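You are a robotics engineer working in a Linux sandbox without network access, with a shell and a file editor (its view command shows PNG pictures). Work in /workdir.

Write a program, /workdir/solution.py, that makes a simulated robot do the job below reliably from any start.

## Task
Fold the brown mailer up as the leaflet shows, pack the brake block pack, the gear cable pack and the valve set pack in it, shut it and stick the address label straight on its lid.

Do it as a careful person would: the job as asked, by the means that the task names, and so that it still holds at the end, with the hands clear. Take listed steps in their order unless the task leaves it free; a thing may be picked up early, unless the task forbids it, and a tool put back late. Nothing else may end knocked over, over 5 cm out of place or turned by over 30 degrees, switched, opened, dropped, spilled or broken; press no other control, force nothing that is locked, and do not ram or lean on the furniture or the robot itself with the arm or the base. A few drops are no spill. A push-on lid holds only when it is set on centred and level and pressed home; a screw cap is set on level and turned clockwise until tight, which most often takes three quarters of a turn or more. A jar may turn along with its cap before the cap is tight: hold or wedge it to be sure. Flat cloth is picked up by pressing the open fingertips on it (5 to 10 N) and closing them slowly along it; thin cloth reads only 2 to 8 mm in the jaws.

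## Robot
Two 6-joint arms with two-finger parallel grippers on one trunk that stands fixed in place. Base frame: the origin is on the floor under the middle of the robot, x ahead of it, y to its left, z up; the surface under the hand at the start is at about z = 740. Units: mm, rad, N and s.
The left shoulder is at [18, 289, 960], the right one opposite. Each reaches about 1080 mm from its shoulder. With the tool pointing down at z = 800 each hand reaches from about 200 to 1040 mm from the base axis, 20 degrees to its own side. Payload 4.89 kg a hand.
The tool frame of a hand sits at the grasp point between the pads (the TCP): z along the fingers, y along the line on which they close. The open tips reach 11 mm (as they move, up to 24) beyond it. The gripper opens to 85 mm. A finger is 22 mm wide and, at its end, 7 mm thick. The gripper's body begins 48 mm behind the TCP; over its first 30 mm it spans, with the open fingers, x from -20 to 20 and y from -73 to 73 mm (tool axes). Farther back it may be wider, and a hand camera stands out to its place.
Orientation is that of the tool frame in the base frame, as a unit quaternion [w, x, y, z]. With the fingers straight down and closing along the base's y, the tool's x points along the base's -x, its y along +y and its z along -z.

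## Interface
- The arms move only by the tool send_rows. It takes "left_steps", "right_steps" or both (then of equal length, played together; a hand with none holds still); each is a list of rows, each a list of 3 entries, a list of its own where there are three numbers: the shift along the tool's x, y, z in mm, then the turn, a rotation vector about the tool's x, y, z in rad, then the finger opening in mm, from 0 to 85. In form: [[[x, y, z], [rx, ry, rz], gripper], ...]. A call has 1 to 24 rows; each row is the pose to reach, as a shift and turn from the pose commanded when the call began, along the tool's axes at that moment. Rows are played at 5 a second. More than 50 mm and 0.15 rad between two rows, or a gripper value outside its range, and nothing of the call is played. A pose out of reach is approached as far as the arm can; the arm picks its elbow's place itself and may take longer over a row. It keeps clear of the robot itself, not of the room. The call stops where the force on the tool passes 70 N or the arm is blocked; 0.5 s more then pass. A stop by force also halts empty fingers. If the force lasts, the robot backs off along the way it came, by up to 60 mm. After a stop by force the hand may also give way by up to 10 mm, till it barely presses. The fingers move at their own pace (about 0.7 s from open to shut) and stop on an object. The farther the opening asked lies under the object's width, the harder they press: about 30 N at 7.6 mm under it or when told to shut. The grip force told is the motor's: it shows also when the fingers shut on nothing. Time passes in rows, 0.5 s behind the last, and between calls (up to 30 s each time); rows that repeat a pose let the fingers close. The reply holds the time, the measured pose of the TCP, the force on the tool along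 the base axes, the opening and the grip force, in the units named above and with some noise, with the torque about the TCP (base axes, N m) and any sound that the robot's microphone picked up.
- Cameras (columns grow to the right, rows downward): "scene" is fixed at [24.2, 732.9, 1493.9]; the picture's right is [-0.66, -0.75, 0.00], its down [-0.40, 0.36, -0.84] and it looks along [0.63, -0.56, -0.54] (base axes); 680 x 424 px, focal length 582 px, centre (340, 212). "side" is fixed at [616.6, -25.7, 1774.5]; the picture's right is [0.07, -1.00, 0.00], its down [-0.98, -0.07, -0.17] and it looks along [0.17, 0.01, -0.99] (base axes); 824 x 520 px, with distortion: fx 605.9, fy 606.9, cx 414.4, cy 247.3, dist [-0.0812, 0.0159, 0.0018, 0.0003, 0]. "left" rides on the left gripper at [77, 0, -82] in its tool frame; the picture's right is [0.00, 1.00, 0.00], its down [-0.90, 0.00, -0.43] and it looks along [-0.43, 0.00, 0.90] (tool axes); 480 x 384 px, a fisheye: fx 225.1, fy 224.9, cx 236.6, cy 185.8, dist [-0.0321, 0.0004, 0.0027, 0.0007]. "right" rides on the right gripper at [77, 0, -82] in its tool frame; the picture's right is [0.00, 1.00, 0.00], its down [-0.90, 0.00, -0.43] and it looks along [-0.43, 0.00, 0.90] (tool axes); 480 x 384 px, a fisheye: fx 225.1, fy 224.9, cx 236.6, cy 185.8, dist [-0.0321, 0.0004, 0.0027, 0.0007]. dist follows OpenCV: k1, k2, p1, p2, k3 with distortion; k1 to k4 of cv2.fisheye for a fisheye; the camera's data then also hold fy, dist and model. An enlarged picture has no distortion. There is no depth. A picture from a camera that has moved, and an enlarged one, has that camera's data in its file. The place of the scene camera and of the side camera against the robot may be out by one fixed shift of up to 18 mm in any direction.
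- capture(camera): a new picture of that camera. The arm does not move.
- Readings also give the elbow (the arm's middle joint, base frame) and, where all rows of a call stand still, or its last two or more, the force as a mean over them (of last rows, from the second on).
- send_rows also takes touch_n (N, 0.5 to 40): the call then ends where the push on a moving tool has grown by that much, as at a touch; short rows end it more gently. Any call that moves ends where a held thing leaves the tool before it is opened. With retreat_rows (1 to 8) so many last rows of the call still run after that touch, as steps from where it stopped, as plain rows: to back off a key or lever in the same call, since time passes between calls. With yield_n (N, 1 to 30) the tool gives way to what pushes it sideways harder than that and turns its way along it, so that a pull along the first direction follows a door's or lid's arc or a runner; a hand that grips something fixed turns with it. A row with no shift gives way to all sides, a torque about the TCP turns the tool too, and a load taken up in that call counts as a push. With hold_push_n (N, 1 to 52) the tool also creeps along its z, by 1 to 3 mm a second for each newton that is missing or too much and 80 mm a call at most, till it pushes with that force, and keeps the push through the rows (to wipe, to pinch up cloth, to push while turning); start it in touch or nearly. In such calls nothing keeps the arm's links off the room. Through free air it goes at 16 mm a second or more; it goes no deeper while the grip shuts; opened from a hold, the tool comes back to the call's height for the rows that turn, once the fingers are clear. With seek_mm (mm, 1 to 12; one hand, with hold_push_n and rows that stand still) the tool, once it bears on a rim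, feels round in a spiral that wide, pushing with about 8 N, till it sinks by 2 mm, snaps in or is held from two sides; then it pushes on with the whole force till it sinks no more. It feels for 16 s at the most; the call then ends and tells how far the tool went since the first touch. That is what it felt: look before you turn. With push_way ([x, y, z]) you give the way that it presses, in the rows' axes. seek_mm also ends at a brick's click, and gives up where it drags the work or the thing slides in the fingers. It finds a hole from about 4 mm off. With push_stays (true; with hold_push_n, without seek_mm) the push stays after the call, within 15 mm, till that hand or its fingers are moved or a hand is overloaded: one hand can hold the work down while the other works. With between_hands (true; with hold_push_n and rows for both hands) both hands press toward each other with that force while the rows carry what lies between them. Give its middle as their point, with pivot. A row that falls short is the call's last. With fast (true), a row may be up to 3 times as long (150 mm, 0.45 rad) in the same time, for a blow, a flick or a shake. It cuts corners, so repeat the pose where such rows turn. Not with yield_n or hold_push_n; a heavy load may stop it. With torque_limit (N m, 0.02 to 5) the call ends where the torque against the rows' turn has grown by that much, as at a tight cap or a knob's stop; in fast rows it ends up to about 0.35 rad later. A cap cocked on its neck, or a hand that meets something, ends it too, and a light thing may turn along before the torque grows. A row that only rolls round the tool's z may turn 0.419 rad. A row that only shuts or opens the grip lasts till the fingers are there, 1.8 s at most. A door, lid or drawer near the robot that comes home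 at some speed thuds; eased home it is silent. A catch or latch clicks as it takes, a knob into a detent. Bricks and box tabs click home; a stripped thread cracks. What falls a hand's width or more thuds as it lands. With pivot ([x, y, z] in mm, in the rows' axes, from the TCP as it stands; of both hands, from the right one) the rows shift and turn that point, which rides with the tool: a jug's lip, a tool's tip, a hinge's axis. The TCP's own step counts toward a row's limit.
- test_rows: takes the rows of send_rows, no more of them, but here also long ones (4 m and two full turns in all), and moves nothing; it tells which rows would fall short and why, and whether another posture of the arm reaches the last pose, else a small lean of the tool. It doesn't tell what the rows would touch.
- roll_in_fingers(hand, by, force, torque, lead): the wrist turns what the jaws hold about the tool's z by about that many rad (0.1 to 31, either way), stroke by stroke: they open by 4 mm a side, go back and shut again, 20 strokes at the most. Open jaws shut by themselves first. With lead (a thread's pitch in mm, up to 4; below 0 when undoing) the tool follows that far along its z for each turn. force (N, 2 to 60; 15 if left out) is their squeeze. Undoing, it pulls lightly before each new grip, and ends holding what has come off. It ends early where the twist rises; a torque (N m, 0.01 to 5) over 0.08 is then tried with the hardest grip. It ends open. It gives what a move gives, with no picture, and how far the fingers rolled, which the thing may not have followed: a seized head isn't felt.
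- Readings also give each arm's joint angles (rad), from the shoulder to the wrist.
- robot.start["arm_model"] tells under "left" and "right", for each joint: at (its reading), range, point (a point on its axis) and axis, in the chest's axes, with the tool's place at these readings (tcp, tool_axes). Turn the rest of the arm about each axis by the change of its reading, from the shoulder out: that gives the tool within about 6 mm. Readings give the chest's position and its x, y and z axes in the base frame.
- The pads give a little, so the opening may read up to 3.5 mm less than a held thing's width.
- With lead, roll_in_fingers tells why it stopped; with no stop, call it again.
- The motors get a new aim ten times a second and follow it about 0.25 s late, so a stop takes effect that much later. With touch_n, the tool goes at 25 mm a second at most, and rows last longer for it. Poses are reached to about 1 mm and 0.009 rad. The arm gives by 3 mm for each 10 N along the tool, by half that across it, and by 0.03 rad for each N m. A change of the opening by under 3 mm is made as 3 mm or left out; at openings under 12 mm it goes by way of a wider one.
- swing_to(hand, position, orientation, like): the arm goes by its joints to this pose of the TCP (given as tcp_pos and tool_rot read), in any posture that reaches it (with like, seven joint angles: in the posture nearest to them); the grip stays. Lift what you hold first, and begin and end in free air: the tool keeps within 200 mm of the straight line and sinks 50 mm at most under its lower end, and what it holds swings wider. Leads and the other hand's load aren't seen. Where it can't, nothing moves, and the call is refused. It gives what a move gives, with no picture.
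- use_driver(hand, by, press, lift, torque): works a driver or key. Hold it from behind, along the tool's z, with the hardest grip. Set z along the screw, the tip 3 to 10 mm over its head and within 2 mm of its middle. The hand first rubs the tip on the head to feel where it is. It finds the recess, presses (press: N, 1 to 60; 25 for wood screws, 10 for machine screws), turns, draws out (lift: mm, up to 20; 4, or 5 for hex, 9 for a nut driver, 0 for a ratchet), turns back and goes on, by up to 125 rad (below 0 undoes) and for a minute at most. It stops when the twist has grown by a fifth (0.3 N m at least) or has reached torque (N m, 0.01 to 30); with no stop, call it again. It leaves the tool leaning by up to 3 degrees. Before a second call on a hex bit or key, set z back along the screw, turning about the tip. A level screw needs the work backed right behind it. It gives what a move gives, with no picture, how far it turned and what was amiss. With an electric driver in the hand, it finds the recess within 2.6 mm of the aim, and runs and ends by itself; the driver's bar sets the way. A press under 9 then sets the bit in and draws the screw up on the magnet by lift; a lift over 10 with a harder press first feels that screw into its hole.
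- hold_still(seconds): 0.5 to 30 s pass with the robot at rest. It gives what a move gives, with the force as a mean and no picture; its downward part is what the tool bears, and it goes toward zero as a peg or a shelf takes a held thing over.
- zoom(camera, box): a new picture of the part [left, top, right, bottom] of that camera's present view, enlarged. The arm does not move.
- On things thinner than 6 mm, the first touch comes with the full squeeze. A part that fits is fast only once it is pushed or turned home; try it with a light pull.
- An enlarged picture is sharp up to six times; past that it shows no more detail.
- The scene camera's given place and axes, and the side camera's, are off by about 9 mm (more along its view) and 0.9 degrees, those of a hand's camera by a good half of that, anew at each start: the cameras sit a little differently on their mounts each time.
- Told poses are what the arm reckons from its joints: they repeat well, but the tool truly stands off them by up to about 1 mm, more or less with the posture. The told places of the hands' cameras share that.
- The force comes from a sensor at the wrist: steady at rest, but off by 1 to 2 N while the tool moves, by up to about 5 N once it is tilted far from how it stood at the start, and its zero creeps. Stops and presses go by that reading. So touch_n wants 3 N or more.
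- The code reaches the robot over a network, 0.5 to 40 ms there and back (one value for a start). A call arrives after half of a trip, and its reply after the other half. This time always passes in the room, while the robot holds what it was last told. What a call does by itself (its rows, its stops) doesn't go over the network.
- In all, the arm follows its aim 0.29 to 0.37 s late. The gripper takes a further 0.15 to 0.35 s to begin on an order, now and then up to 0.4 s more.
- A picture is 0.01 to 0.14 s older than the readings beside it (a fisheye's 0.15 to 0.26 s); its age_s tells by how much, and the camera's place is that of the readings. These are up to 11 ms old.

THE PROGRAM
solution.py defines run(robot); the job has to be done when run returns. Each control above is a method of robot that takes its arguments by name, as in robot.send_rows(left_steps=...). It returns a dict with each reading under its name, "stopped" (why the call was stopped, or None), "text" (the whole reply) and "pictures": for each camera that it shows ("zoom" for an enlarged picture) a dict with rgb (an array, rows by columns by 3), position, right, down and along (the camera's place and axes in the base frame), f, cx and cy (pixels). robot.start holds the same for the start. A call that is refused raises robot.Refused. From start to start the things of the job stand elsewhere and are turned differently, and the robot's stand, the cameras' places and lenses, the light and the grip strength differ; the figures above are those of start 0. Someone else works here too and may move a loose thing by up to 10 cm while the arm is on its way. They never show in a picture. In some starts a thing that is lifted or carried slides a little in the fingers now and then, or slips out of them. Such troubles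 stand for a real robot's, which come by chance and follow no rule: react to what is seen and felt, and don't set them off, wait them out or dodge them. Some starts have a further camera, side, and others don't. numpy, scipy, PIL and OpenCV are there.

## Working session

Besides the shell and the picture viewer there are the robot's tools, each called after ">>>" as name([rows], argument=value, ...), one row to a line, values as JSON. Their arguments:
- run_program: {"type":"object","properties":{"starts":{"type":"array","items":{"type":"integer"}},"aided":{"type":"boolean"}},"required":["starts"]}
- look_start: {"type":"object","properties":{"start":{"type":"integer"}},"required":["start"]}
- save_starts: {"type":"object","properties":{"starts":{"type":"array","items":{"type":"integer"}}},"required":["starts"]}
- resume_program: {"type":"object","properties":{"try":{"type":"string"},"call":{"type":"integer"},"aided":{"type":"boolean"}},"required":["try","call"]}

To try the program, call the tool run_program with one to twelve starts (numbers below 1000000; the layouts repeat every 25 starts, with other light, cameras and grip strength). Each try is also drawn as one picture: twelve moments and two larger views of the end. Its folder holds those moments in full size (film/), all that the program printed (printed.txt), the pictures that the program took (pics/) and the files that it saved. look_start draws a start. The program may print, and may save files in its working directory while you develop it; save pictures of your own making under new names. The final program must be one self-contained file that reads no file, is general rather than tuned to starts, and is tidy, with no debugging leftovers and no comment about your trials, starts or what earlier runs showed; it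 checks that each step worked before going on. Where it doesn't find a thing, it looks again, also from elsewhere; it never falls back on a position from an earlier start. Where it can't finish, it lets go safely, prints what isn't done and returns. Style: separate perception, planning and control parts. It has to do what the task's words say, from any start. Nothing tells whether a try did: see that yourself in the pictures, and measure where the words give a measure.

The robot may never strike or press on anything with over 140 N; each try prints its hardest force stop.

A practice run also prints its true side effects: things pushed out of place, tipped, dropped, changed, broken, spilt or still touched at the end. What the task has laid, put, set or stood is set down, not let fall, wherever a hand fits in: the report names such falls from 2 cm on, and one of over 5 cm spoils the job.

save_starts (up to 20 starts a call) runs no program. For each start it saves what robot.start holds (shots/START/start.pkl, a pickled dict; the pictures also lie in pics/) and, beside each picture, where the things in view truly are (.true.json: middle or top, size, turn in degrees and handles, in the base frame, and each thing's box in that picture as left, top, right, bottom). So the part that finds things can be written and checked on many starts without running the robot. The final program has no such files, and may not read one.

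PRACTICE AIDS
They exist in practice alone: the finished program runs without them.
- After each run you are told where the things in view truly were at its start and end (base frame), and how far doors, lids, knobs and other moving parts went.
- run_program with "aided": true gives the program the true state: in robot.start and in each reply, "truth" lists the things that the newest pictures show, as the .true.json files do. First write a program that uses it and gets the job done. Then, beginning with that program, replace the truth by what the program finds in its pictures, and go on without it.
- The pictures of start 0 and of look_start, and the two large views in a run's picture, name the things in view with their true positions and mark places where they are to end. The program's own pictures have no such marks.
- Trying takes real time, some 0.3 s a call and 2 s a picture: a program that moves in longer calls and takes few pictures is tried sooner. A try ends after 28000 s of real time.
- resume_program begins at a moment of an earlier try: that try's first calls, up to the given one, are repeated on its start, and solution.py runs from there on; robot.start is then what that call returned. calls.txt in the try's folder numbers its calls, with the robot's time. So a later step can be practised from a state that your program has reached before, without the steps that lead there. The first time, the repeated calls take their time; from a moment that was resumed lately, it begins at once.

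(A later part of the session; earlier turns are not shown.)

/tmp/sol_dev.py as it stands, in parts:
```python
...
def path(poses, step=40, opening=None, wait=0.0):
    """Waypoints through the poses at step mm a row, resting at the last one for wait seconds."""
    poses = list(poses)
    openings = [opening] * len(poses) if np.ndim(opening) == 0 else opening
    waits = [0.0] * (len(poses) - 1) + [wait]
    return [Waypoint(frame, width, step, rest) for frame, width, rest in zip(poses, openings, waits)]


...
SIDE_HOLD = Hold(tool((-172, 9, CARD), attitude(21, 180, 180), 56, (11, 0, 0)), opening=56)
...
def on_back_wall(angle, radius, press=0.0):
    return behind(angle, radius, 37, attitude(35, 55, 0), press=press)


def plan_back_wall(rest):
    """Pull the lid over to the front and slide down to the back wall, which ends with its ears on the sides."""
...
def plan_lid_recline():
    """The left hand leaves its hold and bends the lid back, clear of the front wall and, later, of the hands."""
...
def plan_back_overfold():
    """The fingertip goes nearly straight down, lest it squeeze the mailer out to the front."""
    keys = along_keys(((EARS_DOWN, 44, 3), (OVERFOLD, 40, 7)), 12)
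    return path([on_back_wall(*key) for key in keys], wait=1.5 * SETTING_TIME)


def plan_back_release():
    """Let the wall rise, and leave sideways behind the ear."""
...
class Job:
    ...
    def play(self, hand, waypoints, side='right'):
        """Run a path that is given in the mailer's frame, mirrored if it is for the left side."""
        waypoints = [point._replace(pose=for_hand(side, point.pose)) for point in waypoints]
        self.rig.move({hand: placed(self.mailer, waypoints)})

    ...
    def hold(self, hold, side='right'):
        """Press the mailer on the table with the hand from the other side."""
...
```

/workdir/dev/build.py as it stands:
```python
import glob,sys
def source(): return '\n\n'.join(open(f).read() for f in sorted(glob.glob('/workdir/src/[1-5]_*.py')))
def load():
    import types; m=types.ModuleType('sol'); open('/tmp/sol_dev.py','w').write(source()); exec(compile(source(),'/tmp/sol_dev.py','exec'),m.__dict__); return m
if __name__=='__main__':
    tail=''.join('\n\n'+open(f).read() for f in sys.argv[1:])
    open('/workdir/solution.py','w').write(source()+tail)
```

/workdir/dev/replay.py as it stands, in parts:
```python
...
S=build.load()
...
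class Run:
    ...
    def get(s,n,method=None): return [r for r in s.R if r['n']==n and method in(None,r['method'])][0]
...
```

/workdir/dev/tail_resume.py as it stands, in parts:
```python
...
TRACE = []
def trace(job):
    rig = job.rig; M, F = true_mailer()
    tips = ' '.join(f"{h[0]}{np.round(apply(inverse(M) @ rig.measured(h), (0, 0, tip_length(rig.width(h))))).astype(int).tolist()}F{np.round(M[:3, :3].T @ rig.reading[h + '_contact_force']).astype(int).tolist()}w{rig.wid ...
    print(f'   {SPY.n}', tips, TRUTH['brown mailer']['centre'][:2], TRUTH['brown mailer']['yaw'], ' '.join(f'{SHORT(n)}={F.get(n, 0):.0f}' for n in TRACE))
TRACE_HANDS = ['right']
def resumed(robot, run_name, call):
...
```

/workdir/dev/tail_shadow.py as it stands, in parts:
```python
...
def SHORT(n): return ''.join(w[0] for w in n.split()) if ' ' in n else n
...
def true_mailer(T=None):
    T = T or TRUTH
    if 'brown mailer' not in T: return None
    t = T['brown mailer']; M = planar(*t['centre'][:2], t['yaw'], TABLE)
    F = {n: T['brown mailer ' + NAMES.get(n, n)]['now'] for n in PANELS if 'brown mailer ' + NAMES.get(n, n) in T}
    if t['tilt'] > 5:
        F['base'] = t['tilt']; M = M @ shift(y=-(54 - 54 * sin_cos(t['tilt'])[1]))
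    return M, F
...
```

```bash
cd /workdir; cat runs/078_start9/printed.txt | cut -c1-200; cat dev/replay.py; cat > dev/t11.py <<'E'
import sys; sys.path.insert(0,'/workdir/dev')
from replay import *
for d in sorted(glob.glob('/workdir/runs/*/record.pkl')):
    name=d.split('/')[3]
    if int(name[:3])<55: continue
    R=[r for r in pickle.load(open(d,'rb')) if r['method']=='mailer' and 'brown mailer' in r['truth']]
    St=[(r['n'],)+S.true_mailer(r['truth']) for r in R]
    for side in ('right','left'):
        o=side+' outer wall'
        for (n,M,F),(n2,M2,F2) in zip(St,St[1:]):
            if 20<F.get(o,0)<60 and n2-n>8 and F2.get(side+' wall top',0)>10:
                g=lambda F:' '.join(f"{S.SHORT(k)}={F.get(k,0):.0f}" for k in ('front wall','back wall',side+' front ear',side+' back ear',o,side+' wall top',side+' inner wall'))
                print(name,n,side[0],g(F),'->',g(F2),np.round(M[:2,3]))
E
python3 dev/t11.py
```

```text
   215 r[91,-1,68]F[1,0,2]w44 [626.0, -70.0] -88.0 row=90 rwt=56 riw=12 rfe=90 rbe=90 fw=92 bw=84
   216 r[83,-1,57]F[-8,-5,28]w48 [626.0, -70.0] -88.0 row=90 rwt=73 riw=20 rfe=90 rbe=89 fw=92 bw=84
   217 r[87,-2,37]F[-2,0,6]w50 [626.0, -70.0] -88.0 row=77 rwt=82 riw=19 rfe=89 rbe=87 fw=92 bw=84
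   218 r[85,-1,25]F[1,-1,5]w50 [626.0, -70.0] -88.0 row=85 rwt=87 riw=25 rfe=89 rbe=90 fw=91 bw=85
   219 r[89,-1,20]F[-6,0,4]w51 [627.0, -80.0] -88.0 row=84 rwt=85 riw=33 rfe=89 rbe=89 fw=91 bw=86
   220 r[98,-1,22]F[-8,-2,14]w52 [627.0, -83.0] -88.0 row=84 rwt=80 riw=42 rfe=89 rbe=89 fw=91 bw=86
   221 r[81,-1,74]F[1,0,0]w44 [627.0, -82.0] -88.0 row=81 rwt=65 riw=22 rfe=89 rbe=88 fw=91 bw=85
   222 r[74,-1,108]F[0,0,0]w0 [627.0, -82.0] -88.0 row=81 rwt=50 riw=27 rfe=89 rbe=84 fw=91 bw=86

"""Replay recorded perception calls offline."""
import sys,glob,pickle,hashlib,time; sys.path.insert(0,'/workdir/dev')
import build,numpy as np,cv2
np.set_printoptions(precision=2,suppress=True,linewidth=200)
S=build.load()
src=open('/workdir/dev/tail_shadow.py').read()
exec("TRUTH={}\nNAMES = {'tuck': 'tuck flap', 'left wing': 'left lid wing', 'right wing': 'right lid wing'}\ndef SHORT(n): return ''.join(w[0] for w in n.split()) if ' ' in n else n\n"+src[src.index('def true_mailer'):src.index('_shot = Eyes.shot')],S.__dict__)
PACK={p.name:p for p in S.PACKS}
class Run:
    def __init__(s,name):
        s.dir=glob.glob(f'/workdir/runs/{name}*')[0]; s.R=pickle.load(open(s.dir+'/record.pkl','rb')); s.pics={}
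        for f in glob.glob(s.dir+'/pics/*.png'):
            im=np.ascontiguousarray(cv2.imread(f)[...,::-1]); s.pics[hashlib.sha1(im.tobytes()).hexdigest()]=im
    def eyes(s,r):
        e=S.Eyes(); e.mounts=dict(r['mounts']); return e
    def shots(s,r,e=None):
        e=e or s.eyes(r); return [e.shot(c,dict(m,rgb=s.pics[h]),b.astype(float)) for c,m,h,b in r['shots'] if h in s.pics]
    def args(s,r): return [PACK.get(a,a) if isinstance(a,str) else a for a in r['args']]
    def get(s,n,method=None): return [r for r in s.R if r['n']==n and method in(None,r['method'])][0]
def picture(shot,layers=(),k=1,vote=None):
    im=np.clip(shot.rgb[...,::-1]*190,0,255); im[~shot.seen]=im[~shot.seen]*.6+(70,0,0)
    if vote is not None: im[vote>0]=im[vote>0]*.6+(0,90,0)
    im=cv2.resize(im.astype(np.uint8),None,fx=k,fy=k,interpolation=cv2.INTER_CUBIC)
    for solids,col in layers:
        for F,sl in solids:
            P=(np.clip(shot.project(S.apply(F,sl.rims[1])),-2000,2000)+.5)*k-.5; cv2.polylines(im,[np.rint(P*8).astype(np.int32)],True,col,1,cv2.LINE_AA,3)
    return im
def sheet(ims,cols=3,name='t'):
    H=max(i.shape[0] for i in ims); W=max(i.shape[1] for i in ims); ims=[cv2.copyMakeBorder(i,0,H-i.shape[0],0,W-i.shape[1],0) for i in ims]
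    while len(ims)%cols: ims.append(0*ims[0])
    cv2.imwrite(f'/workdir/pics/{name}.png',np.vstack([np.hstack(ims[i:i+cols]) for i in range(0,len(ims),cols)]))
def show(run,n,method=None,k=1,which=None):
    r=[r for r in run.R if r['n']==n and method in(None,r['method'])][-1]; e=run.eyes(r); sh=run.shots(r,e); a=run.args(r); got=getattr(e,r['method'])(sh,*a); T=r['truth']; m=r['method']
    if m=='mailer': L=[(S.mailer_solids(*S.true_mailer(T)),(0,255,0))]+([(S.mailer_solids(*got),(0,0,255))] if got else []); V=lambda s:None
    elif m=='pack': L=[([(S.true_thing(a[0].name,T),a[0].slab)],(0,255,0))]+([([(got,a[0].slab)],(0,0,255))] if got is not None else []); V=lambda s:None
    else: L=[([(S.true_thing('address label',T),S.LABEL)],(0,255,0))]+([([(got,S.LABEL)],(0,0,255))] if got is not None else []); V=lambda s:None
    return [picture(s,L,k,V(s)) for i,s in enumerate(sh) if which is None or i in which]
055_start0 174 r fw=86 bw=86 rfe=82 rbe=80 row=29 rwt=0 riw=-0 -> fw=88 bw=88 rfe=90 rbe=89 row=90 rwt=83 riw=96 [623.   5.]
055_start0 204 l fw=88 bw=88 lfe=82 lbe=80 low=30 lwt=-0 liw=0 -> fw=89 bw=89 lfe=90 lbe=89 low=90 lwt=85 liw=94 [624.  -4.]
055_start2 212 r fw=86 bw=87 rfe=81 rbe=81 row=31 rwt=0 riw=0 -> fw=88 bw=88 rfe=90 rbe=90 row=90 rwt=82 riw=97 [625. -31.]
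055_start2 241 l fw=88 bw=88 lfe=81 lbe=78 low=28 lwt=-0 liw=0 -> fw=89 bw=89 lfe=90 lbe=90 low=90 lwt=85 liw=95 [626. -39.]
057_start0 313 r fw=84 bw=85 rfe=80 rbe=79 row=30 rwt=-0 riw=0 -> fw=88 bw=88 rfe=90 rbe=90 row=90 rwt=82 riw=98 [624.   0.]
057_start0 343 l fw=88 bw=88 lfe=80 lbe=80 low=29 lwt=-0 liw=0 -> fw=89 bw=89 lfe=90 lbe=89 low=90 lwt=89 liw=90 [625.  -8.]
057_start12 333 r fw=82 bw=86 rfe=79 rbe=80 row=30 rwt=0 riw=0 -> fw=82 bw=84 rfe=80 rbe=81 row=51 rwt=32 riw=67 [723. -45.]
057_start12 349 r fw=82 bw=84 rfe=80 rbe=81 row=51 rwt=32 riw=67 -> fw=82 bw=83 rfe=80 rbe=81 row=51 rwt=31 riw=71 [724. -46.]
057_start12 364 r fw=82 bw=83 rfe=80 rbe=81 row=51 rwt=31 riw=71 -> fw=81 bw=83 rfe=80 rbe=81 row=51 rwt=26 riw=73 [724. -47.]
057_start12 380 r fw=81 bw=83 rfe=80 rbe=81 row=51 rwt=26 riw=73 -> fw=83 bw=83 rfe=81 rbe=81 row=51 rwt=27 riw=75 [725. -48.]
057_start4 321 r fw=83 bw=86 rfe=80 rbe=80 row=30 rwt=0 riw=0 -> fw=83 bw=83 rfe=81 rbe=81 row=51 rwt=34 riw=66 [675.  14.]
057_start4 337 r fw=83 bw=83 rfe=81 rbe=81 row=51 rwt=34 riw=66 -> fw=82 bw=82 rfe=80 rbe=81 row=52 rwt=32 riw=70 [676.  14.]
057_start4 352 r fw=82 bw=82 rfe=80 rbe=81 row=52 rwt=32 riw=70 -> fw=81 bw=82 rfe=80 rbe=80 row=52 rwt=32 riw=71 [676.  14.]
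057_start4 367 r fw=81 bw=82 rfe=80 rbe=80 row=52 rwt=32 riw=71 -> fw=81 bw=82 rfe=80 rbe=80 row=52 rwt=32 riw=72 [677.  15.]
064_start1 193 r fw=91 bw=92 rfe=86 rbe=87 row=29 rwt=0 riw=0 -> fw=90 bw=91 rfe=87 rbe=88 row=50 rwt=40 riw=64 [625. -59.]
064_start1 209 r fw=90 bw=91 rfe=87 rbe=87 row=50 rwt=40 riw=64 -> fw=91 bw=91 rfe=88 rbe=87 row=51 rwt=40 riw=68 [624. -59.]
064_start1 226 r fw=91 bw=91 rfe=88 rbe=87 row=51 rwt=40 riw=68 -> fw=91 bw=91 rfe=88 rbe=88 row=51 rwt=40 riw=69 [625. -60.]
064_start1 243 r fw=91 bw=91 rfe=88 rbe=87 row=51 rwt=40 riw=69 -> fw=91 bw=91 rfe=88 rbe=87 row=51 rwt=39 riw=70 [625. -61.]
064_start4 228 r fw=92 bw=90 rfe=88 rbe=86 row=30 rwt=0 riw=0 -> fw=91 bw=89 rfe=90 rbe=90 row=90 rwt=81 riw=98 [672.  20.]
064_start4 258 l fw=91 bw=89 lfe=87 lbe=84 low=29 lwt=-0 liw=0 -> fw=91 bw=89 lfe=90 lbe=90 low=90 lwt=85 liw=95 [672.  10.]
070_start1 176 r fw=90 bw=88 rfe=85 rbe=85 row=30 rwt=0 riw=-0 -> fw=89 bw=88 rfe=90 rbe=90 row=90 rwt=85 riw=94 [621. -51.]
070_start1 207 l fw=89 bw=88 lfe=88 lbe=84 low=30 lwt=-1 liw=0 -> fw=89 bw=89 lfe=90 lbe=90 low=90 lwt=85 liw=94 [623. -61.]
070_start5 213 r fw=92 bw=85 rfe=87 rbe=84 row=30 rwt=0 riw=-0 -> fw=91 bw=86 rfe=87 rbe=84 row=39 rwt=51 riw=18 [625. -61.]
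070_start5 230 r fw=91 bw=85 rfe=87 rbe=84 row=39 rwt=51 riw=18 -> fw=76 bw=83 rfe=88 rbe=86 row=24 rwt=79 riw=3 [625. -61.]
070_start5 247 r fw=76 bw=83 rfe=88 rbe=86 row=24 rwt=79 riw=3 -> fw=77 bw=76 rfe=88 rbe=86 row=23 rwt=85 riw=3 [626. -60.]
070_start5 258 r fw=77 bw=76 rfe=88 rbe=86 row=23 rwt=85 riw=3 -> fw=90 bw=76 rfe=88 rbe=86 row=23 rwt=85 riw=3 [627. -60.]
070_start5 273 r fw=90 bw=76 rfe=88 rbe=86 row=23 rwt=85 riw=3 -> fw=79 bw=74 rfe=88 rbe=86 row=23 rwt=88 riw=3 [624. -60.]
070_start9 211 r fw=92 bw=89 rfe=87 rbe=85 row=30 rwt=0 riw=-0 -> fw=91 bw=88 rfe=87 rbe=85 row=39 rwt=52 riw=16 [621. -71.]
070_start9 228 r fw=91 bw=88 rfe=87 rbe=85 row=39 rwt=52 riw=16 -> fw=76 bw=76 rfe=88 rbe=87 row=24 rwt=82 riw=3 [621. -71.]
070_start9 245 r fw=76 bw=76 rfe=88 rbe=87 row=24 rwt=82 riw=3 -> fw=76 bw=75 rfe=88 rbe=87 row=23 rwt=86 riw=3 [622. -70.]
070_start9 262 r fw=76 bw=75 rfe=88 rbe=87 row=23 rwt=86 riw=3 -> fw=76 bw=74 rfe=88 rbe=87 row=23 rwt=88 riw=3 [622. -69.]
077_start5 239 r fw=92 bw=81 rfe=89 rbe=82 row=30 rwt=0 riw=-0 -> fw=91 bw=82 rfe=89 rbe=82 row=51 rwt=39 riw=62 [623. -61.]
077_start5 256 r fw=91 bw=82 rfe=89 rbe=82 row=51 rwt=39 riw=62 -> fw=91 bw=82 rfe=89 rbe=82 row=51 rwt=37 riw=67 [623. -62.]
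077_start5 273 r fw=91 bw=81 rfe=89 rbe=82 row=51 rwt=37 riw=67 -> fw=91 bw=82 rfe=89 rbe=82 row=52 rwt=36 riw=69 [623. -62.]
077_start5 290 r fw=91 bw=82 rfe=89 rbe=82 row=52 rwt=36 riw=69 -> fw=91 bw=82 rfe=89 rbe=82 row=52 rwt=36 riw=70 [624. -62.]
077_start7 160 r fw=92 bw=85 rfe=87 rbe=84 row=29 rwt=0 riw=-0 -> fw=91 bw=88 rfe=90 rbe=90 row=90 rwt=84 riw=96 [676.   7.]
077_start7 200 l fw=91 bw=88 lfe=89 lbe=83 low=30 lwt=-0 liw=0 -> fw=91 bw=89 lfe=90 lbe=90 low=90 lwt=89 liw=90 [673. -10.]
077_start9 211 r fw=92 bw=86 rfe=88 rbe=84 row=30 rwt=0 riw=0 -> fw=91 bw=86 rfe=88 rbe=84 row=41 rwt=46 riw=29 [625. -69.]
077_start9 222 r fw=91 bw=86 rfe=88 rbe=84 row=41 rwt=46 riw=29 -> fw=90 bw=84 rfe=88 rbe=84 row=41 rwt=46 riw=29 [625. -70.]
077_start9 237 r fw=90 bw=84 rfe=88 rbe=84 row=41 rwt=46 riw=29 -> fw=82 bw=82 rfe=88 rbe=84 row=25 rwt=58 riw=29 [623. -74.]
077_start9 256 r fw=82 bw=82 rfe=88 rbe=84 row=25 rwt=58 riw=29 -> fw=82 bw=82 rfe=88 rbe=84 row=23 rwt=63 riw=29 [623. -74.]
077_start9 273 r fw=82 bw=82 rfe=88 rbe=84 row=23 rwt=63 riw=29 -> fw=82 bw=82 rfe=88 rbe=84 row=23 rwt=66 riw=29 [624. -73.]
```

```bash
cd /workdir; cat runs/073_start9/printed.txt | cut -c1-160 | head -60; cat dev/model.py | head -80
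```

```text
   210 r[111,1,89]F[2,-1,1]w44 [621.0, -71.0] -90.0 row=90 rwt=8 riw=7 rfe=87 rbe=90
   211 r[102,0,79]F[2,-1,3]w44 [621.0, -71.0] -90.0 row=90 rwt=24 riw=13 rfe=90 rbe=90
   212 r[93,1,71]F[2,-1,2]w44 [621.0, -71.0] -90.0 row=90 rwt=50 riw=13 rfe=90 rbe=90
   213 r[89,0,61]F[1,1,5]w44 [621.0, -71.0] -90.0 row=90 rwt=69 riw=17 rfe=90 rbe=90
   214 r[89,0,50]F[1,0,3]w44 [621.0, -71.0] -90.0 row=90 rwt=80 riw=34 rfe=90 rbe=90
   215 r[89,1,47]F[0,0,3]w44 [621.0, -71.0] -90.0 row=90 rwt=86 riw=33 rfe=90 rbe=90
   216 r[89,1,47]F[0,-1,2]w44 [621.0, -71.0] -90.0 row=90 rwt=87 riw=32 rfe=90 rbe=90
   217 r[89,1,47]F[0,-1,2]w44 [621.0, -71.0] -90.0 row=90 rwt=87 riw=32 rfe=90 rbe=90
   218 r[87,0,39]F[0,0,3]w44 [621.0, -71.0] -90.0 row=89 rwt=98 riw=32 rfe=90 rbe=89
   219 r[87,0,22]F[0,0,2]w44 [622.0, -71.0] -90.0 row=89 rwt=98 riw=53 rfe=89 rbe=89
   220 r[91,-1,15]F[-3,0,0]w44 [622.0, -71.0] -90.0 row=89 rwt=98 riw=62 rfe=89 rbe=89
   221 r[96,-1,18]F[-8,0,-2]w45 [622.0, -73.0] -90.0 row=89 rwt=88 riw=76 rfe=89 rbe=89
   222 r[104,-1,21]F[-8,-1,-4]w45 [622.0, -74.0] -90.0 row=90 rwt=70 riw=106 rfe=90 rbe=90
   223 r[108,-1,22]F[-12,-1,1]w46 [622.0, -74.0] -90.0 row=90 rwt=71 riw=109 rfe=90 rbe=90
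   224 r[109,-1,17]F[-11,-1,8]w46 [622.0, -74.0] -90.0 row=90 rwt=80 riw=100 rfe=90 rbe=90
   225 r[90,-1,45]F[0,-1,0]w44 [622.0, -74.0] -90.0 row=90 rwt=81 riw=98 rfe=90 rbe=90
   226 r[91,-1,75]F[0,0,0]w44 [622.0, -74.0] -90.0 row=90 rwt=81 riw=98 rfe=90 rbe=90
   227 r[84,0,110]F[0,0,-1]w0 [622.0, -74.0] -90.0 row=90 rwt=88 riw=91 rfe=90 rbe=90
 click, click
"""Offline geometry: blank, hands, arms; clearances and drawing."""
from base import *
from kin import *
import cv2
from scipy.spatial import cKDTree, ConvexHull
def mir(P): return [(-x,y) for x,y in P][::-1]
PAN={}
def add(n,par,pt,ax,poly): PAN[n]=(par,pt,ax,np.array(poly,float))
add('base',None,None,None,[(-93.4,-54),(93.4,-54),(93.4,54),(-93.4,54)])
add('front wall','base',(0,-54),(-1,0,0),[(-91,-113),(91,-113),(91,-54),(-91,-54)])
add('back wall','base',(0,54),(1,0,0),[(-91,54),(91,54),(91,112.8),(-91,112.8)])
add('lid','back wall',(0,112.8),(1,0,0),[(-83,112.8),(83,112.8),(83,218),(-83,218)])
add('tuck flap','lid',(0,217.5),(1,0,0),[(-77.8,217.5),(77.8,217.5),(77.8,250),(72,264),(58,270.3),(-58,270.3),(-72,264),(-77.8,250)])
for n,s in(('right',1),('left',-1)):
    f=(lambda P:P) if s>0 else mir
    ax=(0,-s,0)
    EAR=[(90,57.5),(140,57.5),(140,95.5),(116,109),(90,111.5)]
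    add(n+' back ear','back wall',(90*s,0),ax,f(EAR))
    add(n+' front ear','front wall',(90*s,0),ax,f([(x,-y) for x,y in EAR][::-1]))
    add(n+' outer wall','base',(93.4*s,0),ax,f([(93.4,-55.5),(152.3,-55.5),(152.3,55.5),(93.4,55.5)]))
    add(n+' wall top',n+' outer wall',(152.3*s,0),ax,f([(152.3,-51.5),(159.1,-51.5),(159.1,51.5),(152.3,51.5)]))
    add(n+' inner wall',n+' wall top',(159.1*s,0),ax,f([(159.1,-51.5),(216.8,-48.3),(216.8,48.3),(159.1,51.5)]))
    add(n+' lid wing','lid',(82.2*s,0),ax,f([(82.2,115),(97,118.5),(109,127),(120,140),(132.3,161),(132.3,194),(82.2,211)]))
def frames(A):
    F={'base':np.eye(4)}
    for n,(par,pt,ax,_) in PAN.items():
        if par: F[n]=F[par]@turn(ax,A.get(n,0),(pt[0],pt[1],1.5))
    return F
def prism(poly,z0,z1): return np.vstack([np.c_[poly,np.full(len(poly),z)] for z in(z0,z1)])
def box(x,y,z): return np.array([[a,b,c] for a in x for b in y for c in z],float)
def cyl(a,b,r,n=14):
    a=np.array(a,float);b=np.array(b,float);R=axes(b-a,[0.31,0.53,0.79]);t=np.linspace(0,2*np.pi,n,endpoint=False)
    c=r*np.c_[np.cos(t),np.sin(t),0*t]@R.T; return np.vstack([a+c,b+c])
def ex(poly,hx): return np.array([[x,y,z] for y,z in poly for x in(-hx,hx)],float)
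def hand_parts(w):
    L=tip_len(w); h=w/2; P=[]
    ky=np.interp(w,[0,40,85],[57,62,66]); kz=np.interp(w,[0,40,85],[-64,-75,-90])
    for s in(1,-1):
        m=np.array([1,s,1])
        P.append(('pad',box((-11,11),(h,h+7),(L-37.5,L))*m))
        P.append(('finger',ex([(h+6,L-6.5),(h+11,L-6.5),(h+13,L-12),(h+13,L-42),(h+6,L-42)],7.5)*m))
        P.append(('knuckle',ex([(h,L-37.5),(h+13,L-37.5),(h+32,L-44),(h+33,L-52),(h,L-52)],14)*m))
        P.append(('knuckle',ex([(h+20,L-48),(h+33,L-48),(ky+7,kz+2),(ky+2,kz-8),(ky-8,kz-4)],14)*m))
        P.append(('knuckle',ex([(h+1,L-45),(h+14,L-45),(20,-85),(6,-80)],19)*m))
        P.append(('knuckle',ex([(ky,kz+6),(ky,kz-7),(30,-92),(30,-78)],6)*m))
    P.append(('palm',ex([(-15,-48),(15,-48),(30,-60),(43,-85),(38,-102),(-38,-102),(-43,-85),(-30,-60)],20)))
    P.append(('body',cyl((0,0,-102),(0,0,-200),39)))
    P.append(('box',box((-54,-30),(-18,18),(-125,-84))))
    P.append(('cam',ex([(0,0)],0)[:0].tolist() or np.array([[x,y,z] for x,z in((68,-96),(90,-85),(101,-108),(78,-120)) for y in(-20,20)],float)))
    P.append(('cam',cyl((38,0,-126),(75,0,-110),7,6)))
    return P
def sample(V,d):
    h=ConvexHull(V); out=[]
    for t in h.simplices:
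        a,b,c=V[t]; n=int(max(np.linalg.norm(a-b),np.linalg.norm(a-c),np.linalg.norm(b-c))/d)+1
        i,j=np.mgrid[0:n+1,0:n+1]; k=i+j<=n; out.append(a+np.outer(i[k]/n,b-a)+np.outer(j[k]/n,c-a))
    P=np.vstack(out); _,u=np.unique(np.round(P/(d*.7)),axis=0,return_index=True)
    return np.vstack([P[u],V])
_c={}
def cloud(w):
    w=round(w/2)*2
    if w not in _c:
        P=[(n,sample(V,{'pad':2,'finger':2.5,'body':7}.get(n,4))) for n,V in hand_parts(w)]
        _c[w]=(np.vstack([p for _,p in P]),np.concatenate([[n]*len(p) for n,p in P]))
    return _c[w]
def arm_segs(arm,q):
    p=arm.points(q); c=arm.chain(q); T=arm.fk(q); a=c[2][:3,:3]@arm.ax[2]
    s=np.sign((p[4]-p[3])@a); a=a*s
    u=unit(p[5]-p[4])
    return [(p[1],p[2]+a*130,60),(p[2]+a*150,p[2]-a*25,62),(p[2],p[3],46),(p[3]-a*35,p[4]+a*10,46),
            (p[4]-u*25,p[5]+u*10,46),(p[5]-T[:3,2]*25,apply(T,(0,0,-200)),46)]
def table_gap(arm,q,edge=580):
    S=segpts(arm_segs(arm,q)); return float((np.hypot(np.maximum(edge-S[:,0],0),np.maximum(S[:,2]-740,0))-S[:,3]).min())
def pdist(P,poly):
    """signed distance of points to a 3 mm prism"""
    a=poly; b=np.roll(poly,-1,0); e=b-a; Q=P[:,None,:2]-a
    t=np.clip((Q*e).sum(2)/(e*e).sum(1),0,1); d=np.linalg.norm(Q-t[...,None]*e,axis=2).min(1)
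    ins=(e[:,0]*Q[...,1]-e[:,1]*Q[...,0]>=0).all(1); d=np.where(ins,-d,d); dz=np.abs(P[:,2]-1.5)-1.5
    return np.where((d<0)&(dz<0),np.maximum(d,dz),np.hypot(np.maximum(d,0),np.maximum(dz,0)))
def clear(T,w,A,lim=6,skip=()):
```

```bash
cd /workdir; cat > dev/t12.py <<'E'
import sys; sys.path.insert(0,'/workdir/dev')
from replay import *
for d in sorted(glob.glob('/workdir/runs/*/record.pkl')):
    name=d.split('/')[3]
    if int(name[:3])<int(sys.argv[1]): continue
    R=[r for r in pickle.load(open(d,'rb')) if r['method']=='mailer' and 'brown mailer' in r['truth']]
    St=[(r['n'],)+S.true_mailer(r['truth']) for r in R]
    g=lambda F,K:'/'.join(f"{F.get(k,0):.0f}" for k in K)
    a=[s for s in St if s[2].get('front wall',0)>60][:2]; b=[s for s in St if s[2].get('back wall',0)>70][:1]; c=[s for s in St if s[2].get('left front ear',0)>60][:1]
    print(name,'front',*[f"[{n}] "+g(F,('front wall','left front ear','right front ear')) for n,M,F in a],'| back',*[f"[{n}] "+g(F,('back wall','left back ear','right back ear','lid')) for n,M,F in b],'| after ears',*[g(F,('front wall','back wall')) for n,M,F in c])
E
python3 dev/t12.py 55
```

```text
055_start0 front [84] 89/-39/-39 [90] 87/-39/-39 | back [121] 94/-41/-41/-26 | after ears 83/84
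055_start2 front [97] 89/-39/-39 [103] 87/-39/-39 | back [134] 93/-40/-40/-24 | after ears 83/84
057_start0 front [251] 88/-20/-20 [260] 88/-20/-20 | back [107] 94/-41/-41/-23 | after ears 80/84
057_start1 front [188] 81/-0/-0 [197] 81/-0/-0 | back [108] 94/-40/-40/-23 | after ears 85/83
057_start12 front [271] 86/-12/-12 [280] 86/-12/-12 | back [176] 94/-41/-41/-23 | after ears 80/84
057_start4 front [259] 86/-12/-12 [268] 86/-12/-12 | back [158] 94/-41/-41/-23 | after ears 80/84
059_start0 front [85] 92/-40/-40 [91] 91/-40/-40 | back [124] 93/-35/-35/-17 | after ears 84/84
064_start1 front [92] 92/-41/-41 [98] 91/-41/-41 | back [131] 93/-37/-37/-21 | after ears 82/81
064_start12 front [158] 139/-40/-40 [167] 90/-40/-40 | back | after ears
064_start4 front [136] 92/-40/-40 [142] 91/-40/-40 | back [175] 90/-30/-30/-20 | after ears 81/81
070_start1 front [84] 92/-41/-41 [90] 91/-41/-41 | back [123] 88/-24/-24/-19 | after ears 83/78
070_start12 front [159] 92/-40/-40 [165] 91/-40/-40 | back [199] 141/-8/-10/-1 | after ears
070_start5 front [112] 92/-41/-41 [118] 91/-41/-41 | back [151] 86/-15/-15/-18 | after ears 82/79
070_start9 front [119] 92/-41/-41 [125] 91/-41/-41 | back [158] 90/-27/-27/-19 | after ears 82/80
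077_start12 front [152] 139/-40/-40 [161] 90/-40/-40 | back | after ears
077_start5 front [139] 92/-41/-41 [145] 91/-41/-41 | back [177] 82/-4/-4/-14 | after ears 83/74
077_start7 front [70] 92/-40/-40 [76] 91/-40/-40 | back [107] 85/-13/-13/-16 | after ears 82/78
077_start9 front [120] 92/-41/-41 [126] 91/-41/-41 | back [158] 86/-17/-17/-17 | after ears 83/77
```

```bash
cd /workdir; sed -n 156,180p runs/077_start5/calls.txt | cut -c1-150; cat runs/077_start5/printed.txt | head -30 | cut -c1-150
```

```text
156 260.7 s send_rows
157 261.7 s hold_still
158 261.7 s capture
159 267.3 s send_rows
160 272.7 s send_rows
161 275.9 s send_rows
162 277.6 s send_rows
163 283.0 s send_rows
164 288.5 s send_rows
165 293.1 s send_rows
166 296.7 s send_rows
167 300.5 s send_rows
168 301.7 s send_rows
169 302.7 s send_rows
170 308.2 s send_rows
171 313.6 s send_rows
172 318.7 s send_rows
173 320.0 s send_rows
174 324.5 s send_rows
175 325.5 s hold_still
176 325.5 s capture
177 325.6 s capture
178 328.1 s send_rows
179 331.9 s send_rows
180 333.2 s send_rows
[0] t=0 find the things
[36] t=59 bring the mailer to the edge of the table
[111] t=151 fold the front wall
  [125] mailer  (-0.5 -0.1 0.3)  | true bw=27 
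  [139] mailer  (-0.3 -0.5 0.5)  | true fw=92 lfe=-41 rfe=-41 
[139] t=219 fold the back wall
  [152] mailer  (-0.1 -0.5 0.5)  | true bw=40 
  [177] mailer  (0.1 -1.2 -0.2)  | true bw=82 lid=-14 lbe=-4 rbe=-4 
[177] t=326 fold the ears
  [193] mailer  (0.0 -0.9 -0.1) rfe=82/89 | true rfe=89 rbe=82 
  [209] mailer  (-0.7 -0.8 -0.1) rfe=82/89 lfe=82/89 | true lfe=89 lbe=81 
[209] t=416 fold the side walls
  [233] mailer  (0.2 -0.8 -0.3) fw=83/92 rfe=82/89 lfe=82/89 | true bw=81 fw=92 row=30 
  [250] mailer  (0.3 -0.9 0.5) fw=81/91 rfe=82/89 lfe=82/89 | true rfe=89 rbe=82 row=51 rwt=39 riw=62 
  [267] mailer  (-0.6 -0.4 0.3) fw=80/91 rfe=83/89 lfe=82/89 | true rfe=89 rbe=82 row=51 rwt=37 riw=67 
  [284] mailer  (0.2 -0.1 -0.1) fw=81/91 rfe=83/89 lfe=82/89 | true rfe=89 rbe=82 row=52 rwt=36 riw=69 
  [301] mailer  (-0.4 -0.8 -0.0) fw=80/91 rfe=83/89 lfe=82/89 | true rfe=89 rbe=82 row=52 rwt=36 riw=70 
Stopped: the right outer wall stands at 52 degrees. Not done: fold the side walls, put the packs in, fold the wings and the tuck, shut the lid, stick 
[303] t=677 end
```

```bash
cd /workdir; cat > /tmp/t.py <<'E'
def run(robot):
    job=resumed(robot,'077_start5',169)
    TRACE[:]=['back wall','lid','right back ear','left back ear','front wall']; TRACE_HANDS[:]=['left','right']
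    trace(job)
    job.rig.ROWS_A_CALL=8
    job.play('right',plan_back_overfold())
    for key in ((160,46,7),(160,46,10),(160,46,13)):
        job.play('right',path([on_back_wall(*key)],2,wait=1.0))
    job.rig.ROWS_A_CALL=24
    job.play('right',plan_back_release())
E
python3 dev/build.py dev/tail_shadow.py dev/tail_resume.py /tmp/t.py
```

```text
(no output)
```

>>> resume_program(try="077_start5", call=169, aided=true)

```text
start 5: the program ran to its end; ended at 329 s after 11 calls; force stops 0; side effects: order box left inner is still touched; picture: runs/079_start5/film.png
truly, at the start (base frame, mm): brown mailer middle [709.0, 27.0, 741.0], turned -100.0 degrees; brake block pack middle [703.0, -271.0, 749.0], turned -157.0 degrees; brown mailer inside top [713.0, 27.0, 743.0], turned -100.0 degrees; gear cable pack middle [833.0, -318.0, 748.0], turned -115.0 degrees; valve set pack middle [857.0, -177.0, 748.0], turned -11.0 degrees; address label middle [660.0, 330.0, 800.0], turned -100.0 degrees; brown mailer left front ear middle [647.0, 153.0, 741.0], turned to -0.0 degrees (shut 90.0, open 0.0); brown mailer front wall middle [627.0, 41.0, 741.0], turned to 0.0 degrees (shut 90.0, open 0.0); brown mailer right inner wall middle [678.0, -158.0, 741.0], turned to 0.0 degrees (shut 90.0, open 0.0); brown mailer right wall top middle [683.0, -126.0, 741.0], turned to 0.0 degrees (shut 90.0, open 0.0); brown mailer left outer wall middle [729.0, 149.0, 741.0], turned to -0.0 degrees (shut 90.0, open 0.0); brown mailer left wall top middle [735.0, 181.0, 741.0], turned to 0.0 degrees (shut 90.0, open 0.0); brown mailer right front ear middle [609.0, -71.0, 741.0], turned to -0.0 degrees (shut 90.0, open 0.0); brown mailer right outer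 wall middle [689.0, -94.0, 741.0], turned to -0.0 degrees (shut 90.0, open 0.0); brown mailer left inner wall middle [740.0, 213.0, 741.0], turned to 0.0 degrees (shut 90.0, open 0.0); label stand middle [691.0, 325.0, 770.0], turned -100.0 degrees
truly, at the end (base frame, mm): brown mailer middle [606.0, -57.0, 742.0], turned -93.0 degrees; brake block pack middle [698.0, -357.0, 749.0], turned -157.0 degrees; brown mailer inside top [610.0, -58.0, 743.0], turned -93.0 degrees; gear cable pack middle [833.0, -318.0, 748.0], turned -115.0 degrees; valve set pack middle [743.0, -292.0, 748.0], turned -11.0 degrees; address label middle [660.0, 330.0, 800.0], turned -100.0 degrees; brown mailer left wall top middle [613.0, 98.0, 741.0], turned to -0.6 degrees (shut 90.0, open 0.0); brown mailer left inner wall middle [614.0, 131.0, 741.0], turned to 0.7 degrees (shut 90.0, open 0.0); brown mailer left outer wall middle [611.0, 66.0, 741.0], turned to -0.0 degrees (shut 90.0, open 0.0); brown mailer left back ear middle [677.0, 49.0, 770.0], turned to -34.9 degrees (shut 90.0, open 0.0); brown mailer left front ear middle [539.0, 54.0, 768.0], turned to -40.5 degrees (shut 90.0, open 0.0); brown mailer left lid wing middle [672.0, 43.0, 852.0], turned to 0.1 degrees (shut 90.0, open 0.0); brown mailer back wall middle [658.0, -60.0, 771.0], turned to 93.2 degrees (shut 90.0, open 0.0); brown mailer front wall middle [549.0, -55.0, 771.0], turned to 85.1 degrees (shut 90.0, open 0.0); brown mailer right lid wing middle [662.0, -164.0, 852.0], turned to 0.5 degrees (shut 90.0, open 0.0); brown mailer lid middle [667.0, -60.0, 852.0], turned to -15.1 degrees (shut 90.0, open 0.0)
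truly, parts that move: brown mailer left front ear turns from 90 (shut) to 0 (open) degrees: -0 at the start, -75.3 to 0.1 on the way, -40.5 at the end; brown mailer front wall turns from 90 (shut) to 0 (open) degrees: 0 at the start, 0 to 160.1 on the way, 85.1 at the end; brown mailer right inner wall turns from 90 (shut) to 0 (open) degrees: 0 at the start, 0 to 0 on the way, -0 at the end; brown mailer right wall top turns from 90 (shut) to 0 (open) degrees: 0 at the start, 0 to 0.2 on the way, 0.1 at the end; brown mailer left outer wall turns from 90 (shut) to 0 (open) degrees: -0 at the start, -0 to 1.2 on the way, -0 at the end; brown mailer left wall top turns from 90 (shut) to 0 (open) degrees: 0 at the start, -0.7 to 0.2 on the way, -0.6 at the end; brown mailer right front ear turns from 90 (shut) to 0 (open) degrees: -0 at the start, -75.3 to -0 on the way, -40.5 at the end; brown mailer right outer wall turns from 90 (shut) to 0 (open) degrees: -0 at the start, -0 to 1.2 on the way, 0.1 at the end
   170 l[-164,17,7]F[-1,-3,20]w58 r[35,37,32]F[-1,2,3]w0 [613.0, -57.0] -90.0 bw=126 lid=-15 rbe=-1 lbe=-1 fw=91
   171 l[-165,16,7]F[-1,-3,18]w58 r[36,26,28]F[-1,3,21]w0 [608.0, -57.0] -92.0 bw=142 lid=-15 rbe=-10 lbe=-10 fw=91
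   172 l[-165,17,7]F[0,-3,18]w58 r[36,25,25]F[0,2,27]w0 [607.0, -57.0] -92.0 bw=148 lid=-15 rbe=-24 lbe=-24 fw=91
   173 l[-165,17,7]F[0,-3,18]w58 r[36,25,23]F[0,0,25]w0 [607.0, -57.0] -92.0 bw=150 lid=-15 rbe=-32 lbe=-32 fw=91
   174 l[-165,17,7]F[-1,-3,18]w58 r[36,24,22]F[0,0,22]w0 [607.0, -57.0] -92.0 bw=151 lid=-15 rbe=-39 lbe=-39 fw=91
   175 l[-165,17,7]F[-1,-3,18]w58 r[36,24,22]F[0,-1,21]w0 [607.0, -57.0] -92.0 bw=152 lid=-15 rbe=-42 lbe=-42 fw=91
   176 l[-165,15,6]F[-1,-3,19]w58 r[36,23,21]F[-2,6,13]w0 [606.0, -57.0] -93.0 bw=154 lid=-15 rbe=-50 lbe=-50 fw=91
   177 l[-165,15,6]F[-1,-4,19]w58 r[36,22,19]F[-1,5,15]w0 [606.0, -57.0] -93.0 bw=158 lid=-15 rbe=-63 lbe=-63 fw=90
   178 l[-165,15,6]F[-1,-3,19]w58 r[36,21,17]F[-2,6,18]w0 [606.0, -57.0] -93.0 bw=160 lid=-17 rbe=-72 lbe=-72 fw=90
   179 l[-165,15,6]F[-2,-2,19]w58 r[187,95,63]F[0,-2,2]w0 [606.0, -57.0] -93.0 bw=160 lid=-17 rbe=-35 lbe=-35 fw=90
   180 l[-165,15,6]F[-1,-2,19]w58 r[235,-16,191]F[0,-1,1]w0 [606.0, -57.0] -93.0 bw=93 lid=-15 rbe=-35 lbe=-35 fw=85
```

```bash
cd /workdir; cat > /tmp/t.py <<'E'
def run(robot):
    job=resumed(robot,'077_start5',158)
    TRACE[:]=['back wall','lid','right back ear','front wall']; TRACE_HANDS[:]=['left','right']
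    trace(job)
    job.rig.ROWS_A_CALL=8
    job.play('right',plan_back_wall(job.folds['back wall']))
    job.rig.ROWS_A_CALL=12
    job.play('left', plan_lid_recline())
    job.hold(SIDE_HOLD)
E
python3 dev/build.py dev/tail_shadow.py dev/tail_resume.py /tmp/t.py
```

```text
(no output)
```

>>> resume_program(try="077_start5", call=158, aided=true)

```text
start 5: the program ran to its end; ended at 310 s after 20 calls; force stops 0; side effects: order box left roll is still touched; order box left inner is still touched; picture: runs/080_start5/film.png
truly, at the start (base frame, mm): brown mailer middle [709.0, 27.0, 741.0], turned -100.0 degrees; brake block pack middle [703.0, -271.0, 749.0], turned -157.0 degrees; brown mailer inside top [713.0, 27.0, 743.0], turned -100.0 degrees; gear cable pack middle [833.0, -318.0, 748.0], turned -115.0 degrees; valve set pack middle [857.0, -177.0, 748.0], turned -11.0 degrees; address label middle [660.0, 330.0, 800.0], turned -100.0 degrees; brown mailer left front ear middle [647.0, 153.0, 741.0], turned to -0.0 degrees (shut 90.0, open 0.0); brown mailer front wall middle [627.0, 41.0, 741.0], turned to 0.0 degrees (shut 90.0, open 0.0); brown mailer right inner wall middle [678.0, -158.0, 741.0], turned to 0.0 degrees (shut 90.0, open 0.0); brown mailer right wall top middle [683.0, -126.0, 741.0], turned to 0.0 degrees (shut 90.0, open 0.0); brown mailer left outer wall middle [729.0, 149.0, 741.0], turned to -0.0 degrees (shut 90.0, open 0.0); brown mailer left wall top middle [735.0, 181.0, 741.0], turned to 0.0 degrees (shut 90.0, open 0.0); brown mailer right front ear middle [609.0, -71.0, 741.0], turned to -0.0 degrees (shut 90.0, open 0.0); brown mailer right outer wall middle [689.0, -94.0, 741.0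], turned to -0.0 degrees (shut 90.0, open 0.0); brown mailer left inner wall middle [740.0, 213.0, 741.0], turned to 0.0 degrees (shut 90.0, open 0.0); label stand middle [691.0, 325.0, 770.0], turned -100.0 degrees
truly, at the end (base frame, mm): brown mailer middle [461.0, 31.0, 728.0], turned -146.0 degrees; brake block pack middle [698.0, -357.0, 749.0], turned -157.0 degrees; brown mailer inside top [463.0, 27.0, 730.0], turned -146.0 degrees; gear cable pack middle [833.0, -318.0, 748.0], turned -115.0 degrees; valve set pack middle [743.0, -292.0, 748.0], turned -11.0 degrees; address label middle [660.0, 330.0, 800.0], turned -100.0 degrees; brown mailer left inner wall middle [616.0, 136.0, 741.0], turned to 0.9 degrees (shut 90.0, open 0.0); brown mailer left wall top middle [590.0, 118.0, 741.0], turned to -1.1 degrees (shut 90.0, open 0.0); brown mailer left outer wall middle [562.0, 99.0, 741.0], turned to -7.7 degrees (shut 90.0, open 0.0); brown mailer left back ear middle [586.0, 41.0, 771.0], turned to -1.3 degrees (shut 90.0, open 0.0); brown mailer left front ear middle [508.0, 146.0, 771.0], turned to -40.5 degrees (shut 90.0, open 0.0); brown mailer left lid wing middle [587.0, 3.0, 846.0], turned to 0.1 degrees (shut 90.0, open 0.0); brown mailer lid middle [502.0, -55.0, 831.0], turned to -13.8 degrees (shut 90.0, open 0.0); brown mailer tuck flap middle [515.0, -91.0, 899.0], turned to -1.3 degrees (shut 90.0, open 0.0); brown mailer back wall middle [493.0, -22.0, 757.0], turned to 75.5 degrees (shut 90.0, open 0.0); brown mailer front wall middle [428.0, 73.0, 757.0], turned to 90.7 degrees (shut 90.0, open 0.0)
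truly, parts that move: brown mailer left front ear turns from 90 (shut) to 0 (open) degrees: -0 at the start, -75.3 to 0.1 on the way, -40.5 at the end; brown mailer front wall turns from 90 (shut) to 0 (open) degrees: 0 at the start, 0 to 160.1 on the way, 90.7 at the end; brown mailer right inner wall turns from 90 (shut) to 0 (open) degrees: 0 at the start, 0 to 0 on the way, -0 at the end; brown mailer right wall top turns from 90 (shut) to 0 (open) degrees: 0 at the start, 0 to 0.2 on the way, 0.1 at the end; brown mailer left outer wall turns from 90 (shut) to 0 (open) degrees: -0 at the start, -7.8 to 1.2 on the way, -7.7 at the end; brown mailer left wall top turns from 90 (shut) to 0 (open) degrees: 0 at the start, -1.8 to 0.2 on the way, -1.1 at the end; brown mailer right front ear turns from 90 (shut) to 0 (open) degrees: -0 at the start, -75.3 to -0 on the way, -40.5 at the end; brown mailer right outer wall turns from 90 (shut) to 0 (open) degrees: -0 at the start, -0 to 1.2 on the way, 0 at the end
   159 l[-162,11,7]F[0,-3,19]w58 r[235,-48,190]F[1,-1,1]w0 [627.0, -56.0] -87.0 bw=40 lid=1 rbe=0 fw=91
   160 l[-162,11,7]F[0,-3,19]w58 r[218,94,173]F[0,-1,2]w0 [627.0, -56.0] -87.0 bw=40 lid=1 rbe=0 fw=91
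   161 l[-162,11,7]F[-1,-2,19]w58 r[125,205,134]F[1,-1,2]w0 [627.0, -56.0] -87.0 bw=40 lid=1 rbe=0 fw=91
   162 l[-162,10,7]F[-1,-2,19]w58 r[98,165,98]F[0,-1,1]w0 [627.0, -56.0] -87.0 bw=40 lid=1 rbe=0 fw=91
   163 l[-162,8,7]F[-1,-2,19]w58 r[96,96,132]F[0,0,2]w0 [627.0, -56.0] -88.0 bw=40 lid=5 rbe=0 fw=91
   164 l[-162,8,7]F[-1,-2,18]w58 r[97,18,131]F[0,-1,1]w0 [627.0, -56.0] -88.0 bw=40 lid=6 rbe=0 fw=91
   165 l[-162,8,7]F[0,-3,19]w58 r[84,-17,100]F[0,-1,4]w0 [627.0, -56.0] -88.0 bw=40 lid=6 rbe=0 fw=91
   166 l[-162,8,7]F[-1,-3,19]w58 r[42,4,66]F[0,-1,2]w0 [627.0, -56.0] -88.0 bw=132 lid=4 rbe=0 fw=91
   167 l[-162,8,7]F[-1,-3,19]w58 r[37,24,36]F[0,1,8]w0 [627.0, -56.0] -88.0 bw=137 lid=2 rbe=-2 fw=91
   168 l[-163,-139,64]F[0,0,0]w0 r[36,25,34]F[-1,0,6]w0 [626.0, -57.0] -88.0 bw=137 lid=1 rbe=-4 fw=91
   169 l[-24,-133,76]F[2,0,0]w0 r[36,26,34]F[0,-1,6]w0 [625.0, -57.0] -88.0 bw=137 lid=1 rbe=-4 fw=91
   170 l[-25,-50,163]F[0,-2,0]w0 r[36,29,36]F[-1,3,11]w0 [623.0, -57.0] -88.0 bw=132 lid=-18 rbe=-1 fw=91
   171 l[-26,-13,174]F[0,-2,-1]w0 r[36,30,36]F[-1,2,10]w0 [623.0, -57.0] -89.0 bw=131 lid=-34 rbe=-1 fw=91
   172 l[-23,-67,153]F[0,1,-1]w0 r[36,29,34]F[0,0,3]w0 [622.0, -57.0] -89.0 bw=135 lid=-16 rbe=-1 fw=91
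   173 l[-191,-139,143]F[2,0,0]w0 r[36,31,33]F[0,-1,4]w0 [620.0, -57.0] -89.0 bw=134 lid=-15 rbe=-1 fw=91
   174 l[-164,1,129]F[-1,0,0]w52 r[36,34,33]F[0,-1,3]w0 [617.0, -57.0] -89.0 bw=130 lid=-15 rbe=-1 fw=91
   175 l[-163,12,68]F[0,0,0]w56 r[36,37,33]F[0,-1,3]w0 [614.0, -57.0] -90.0 bw=126 lid=-14 rbe=-1 fw=91
   176 l[-179,31,8]F[0,-1,3]w56 r[-88,209,32]F[1,-1,2]w0 [462.0, 31.0] -146.0 bw=76 lid=-14 rbe=-1 fw=91
   177 l[-180,32,6]F[0,-1,14]w57 r[-89,209,33]F[1,-1,2]w0 [461.0, 31.0] -146.0 bw=76 lid=-14 rbe=-1 fw=91
   178 l[-180,32,6]F[0,-2,18]w58 r[-88,209,33]F[1,-1,2]w0 [461.0, 31.0] -146.0 bw=76 lid=-14 rbe=-1 fw=91
```

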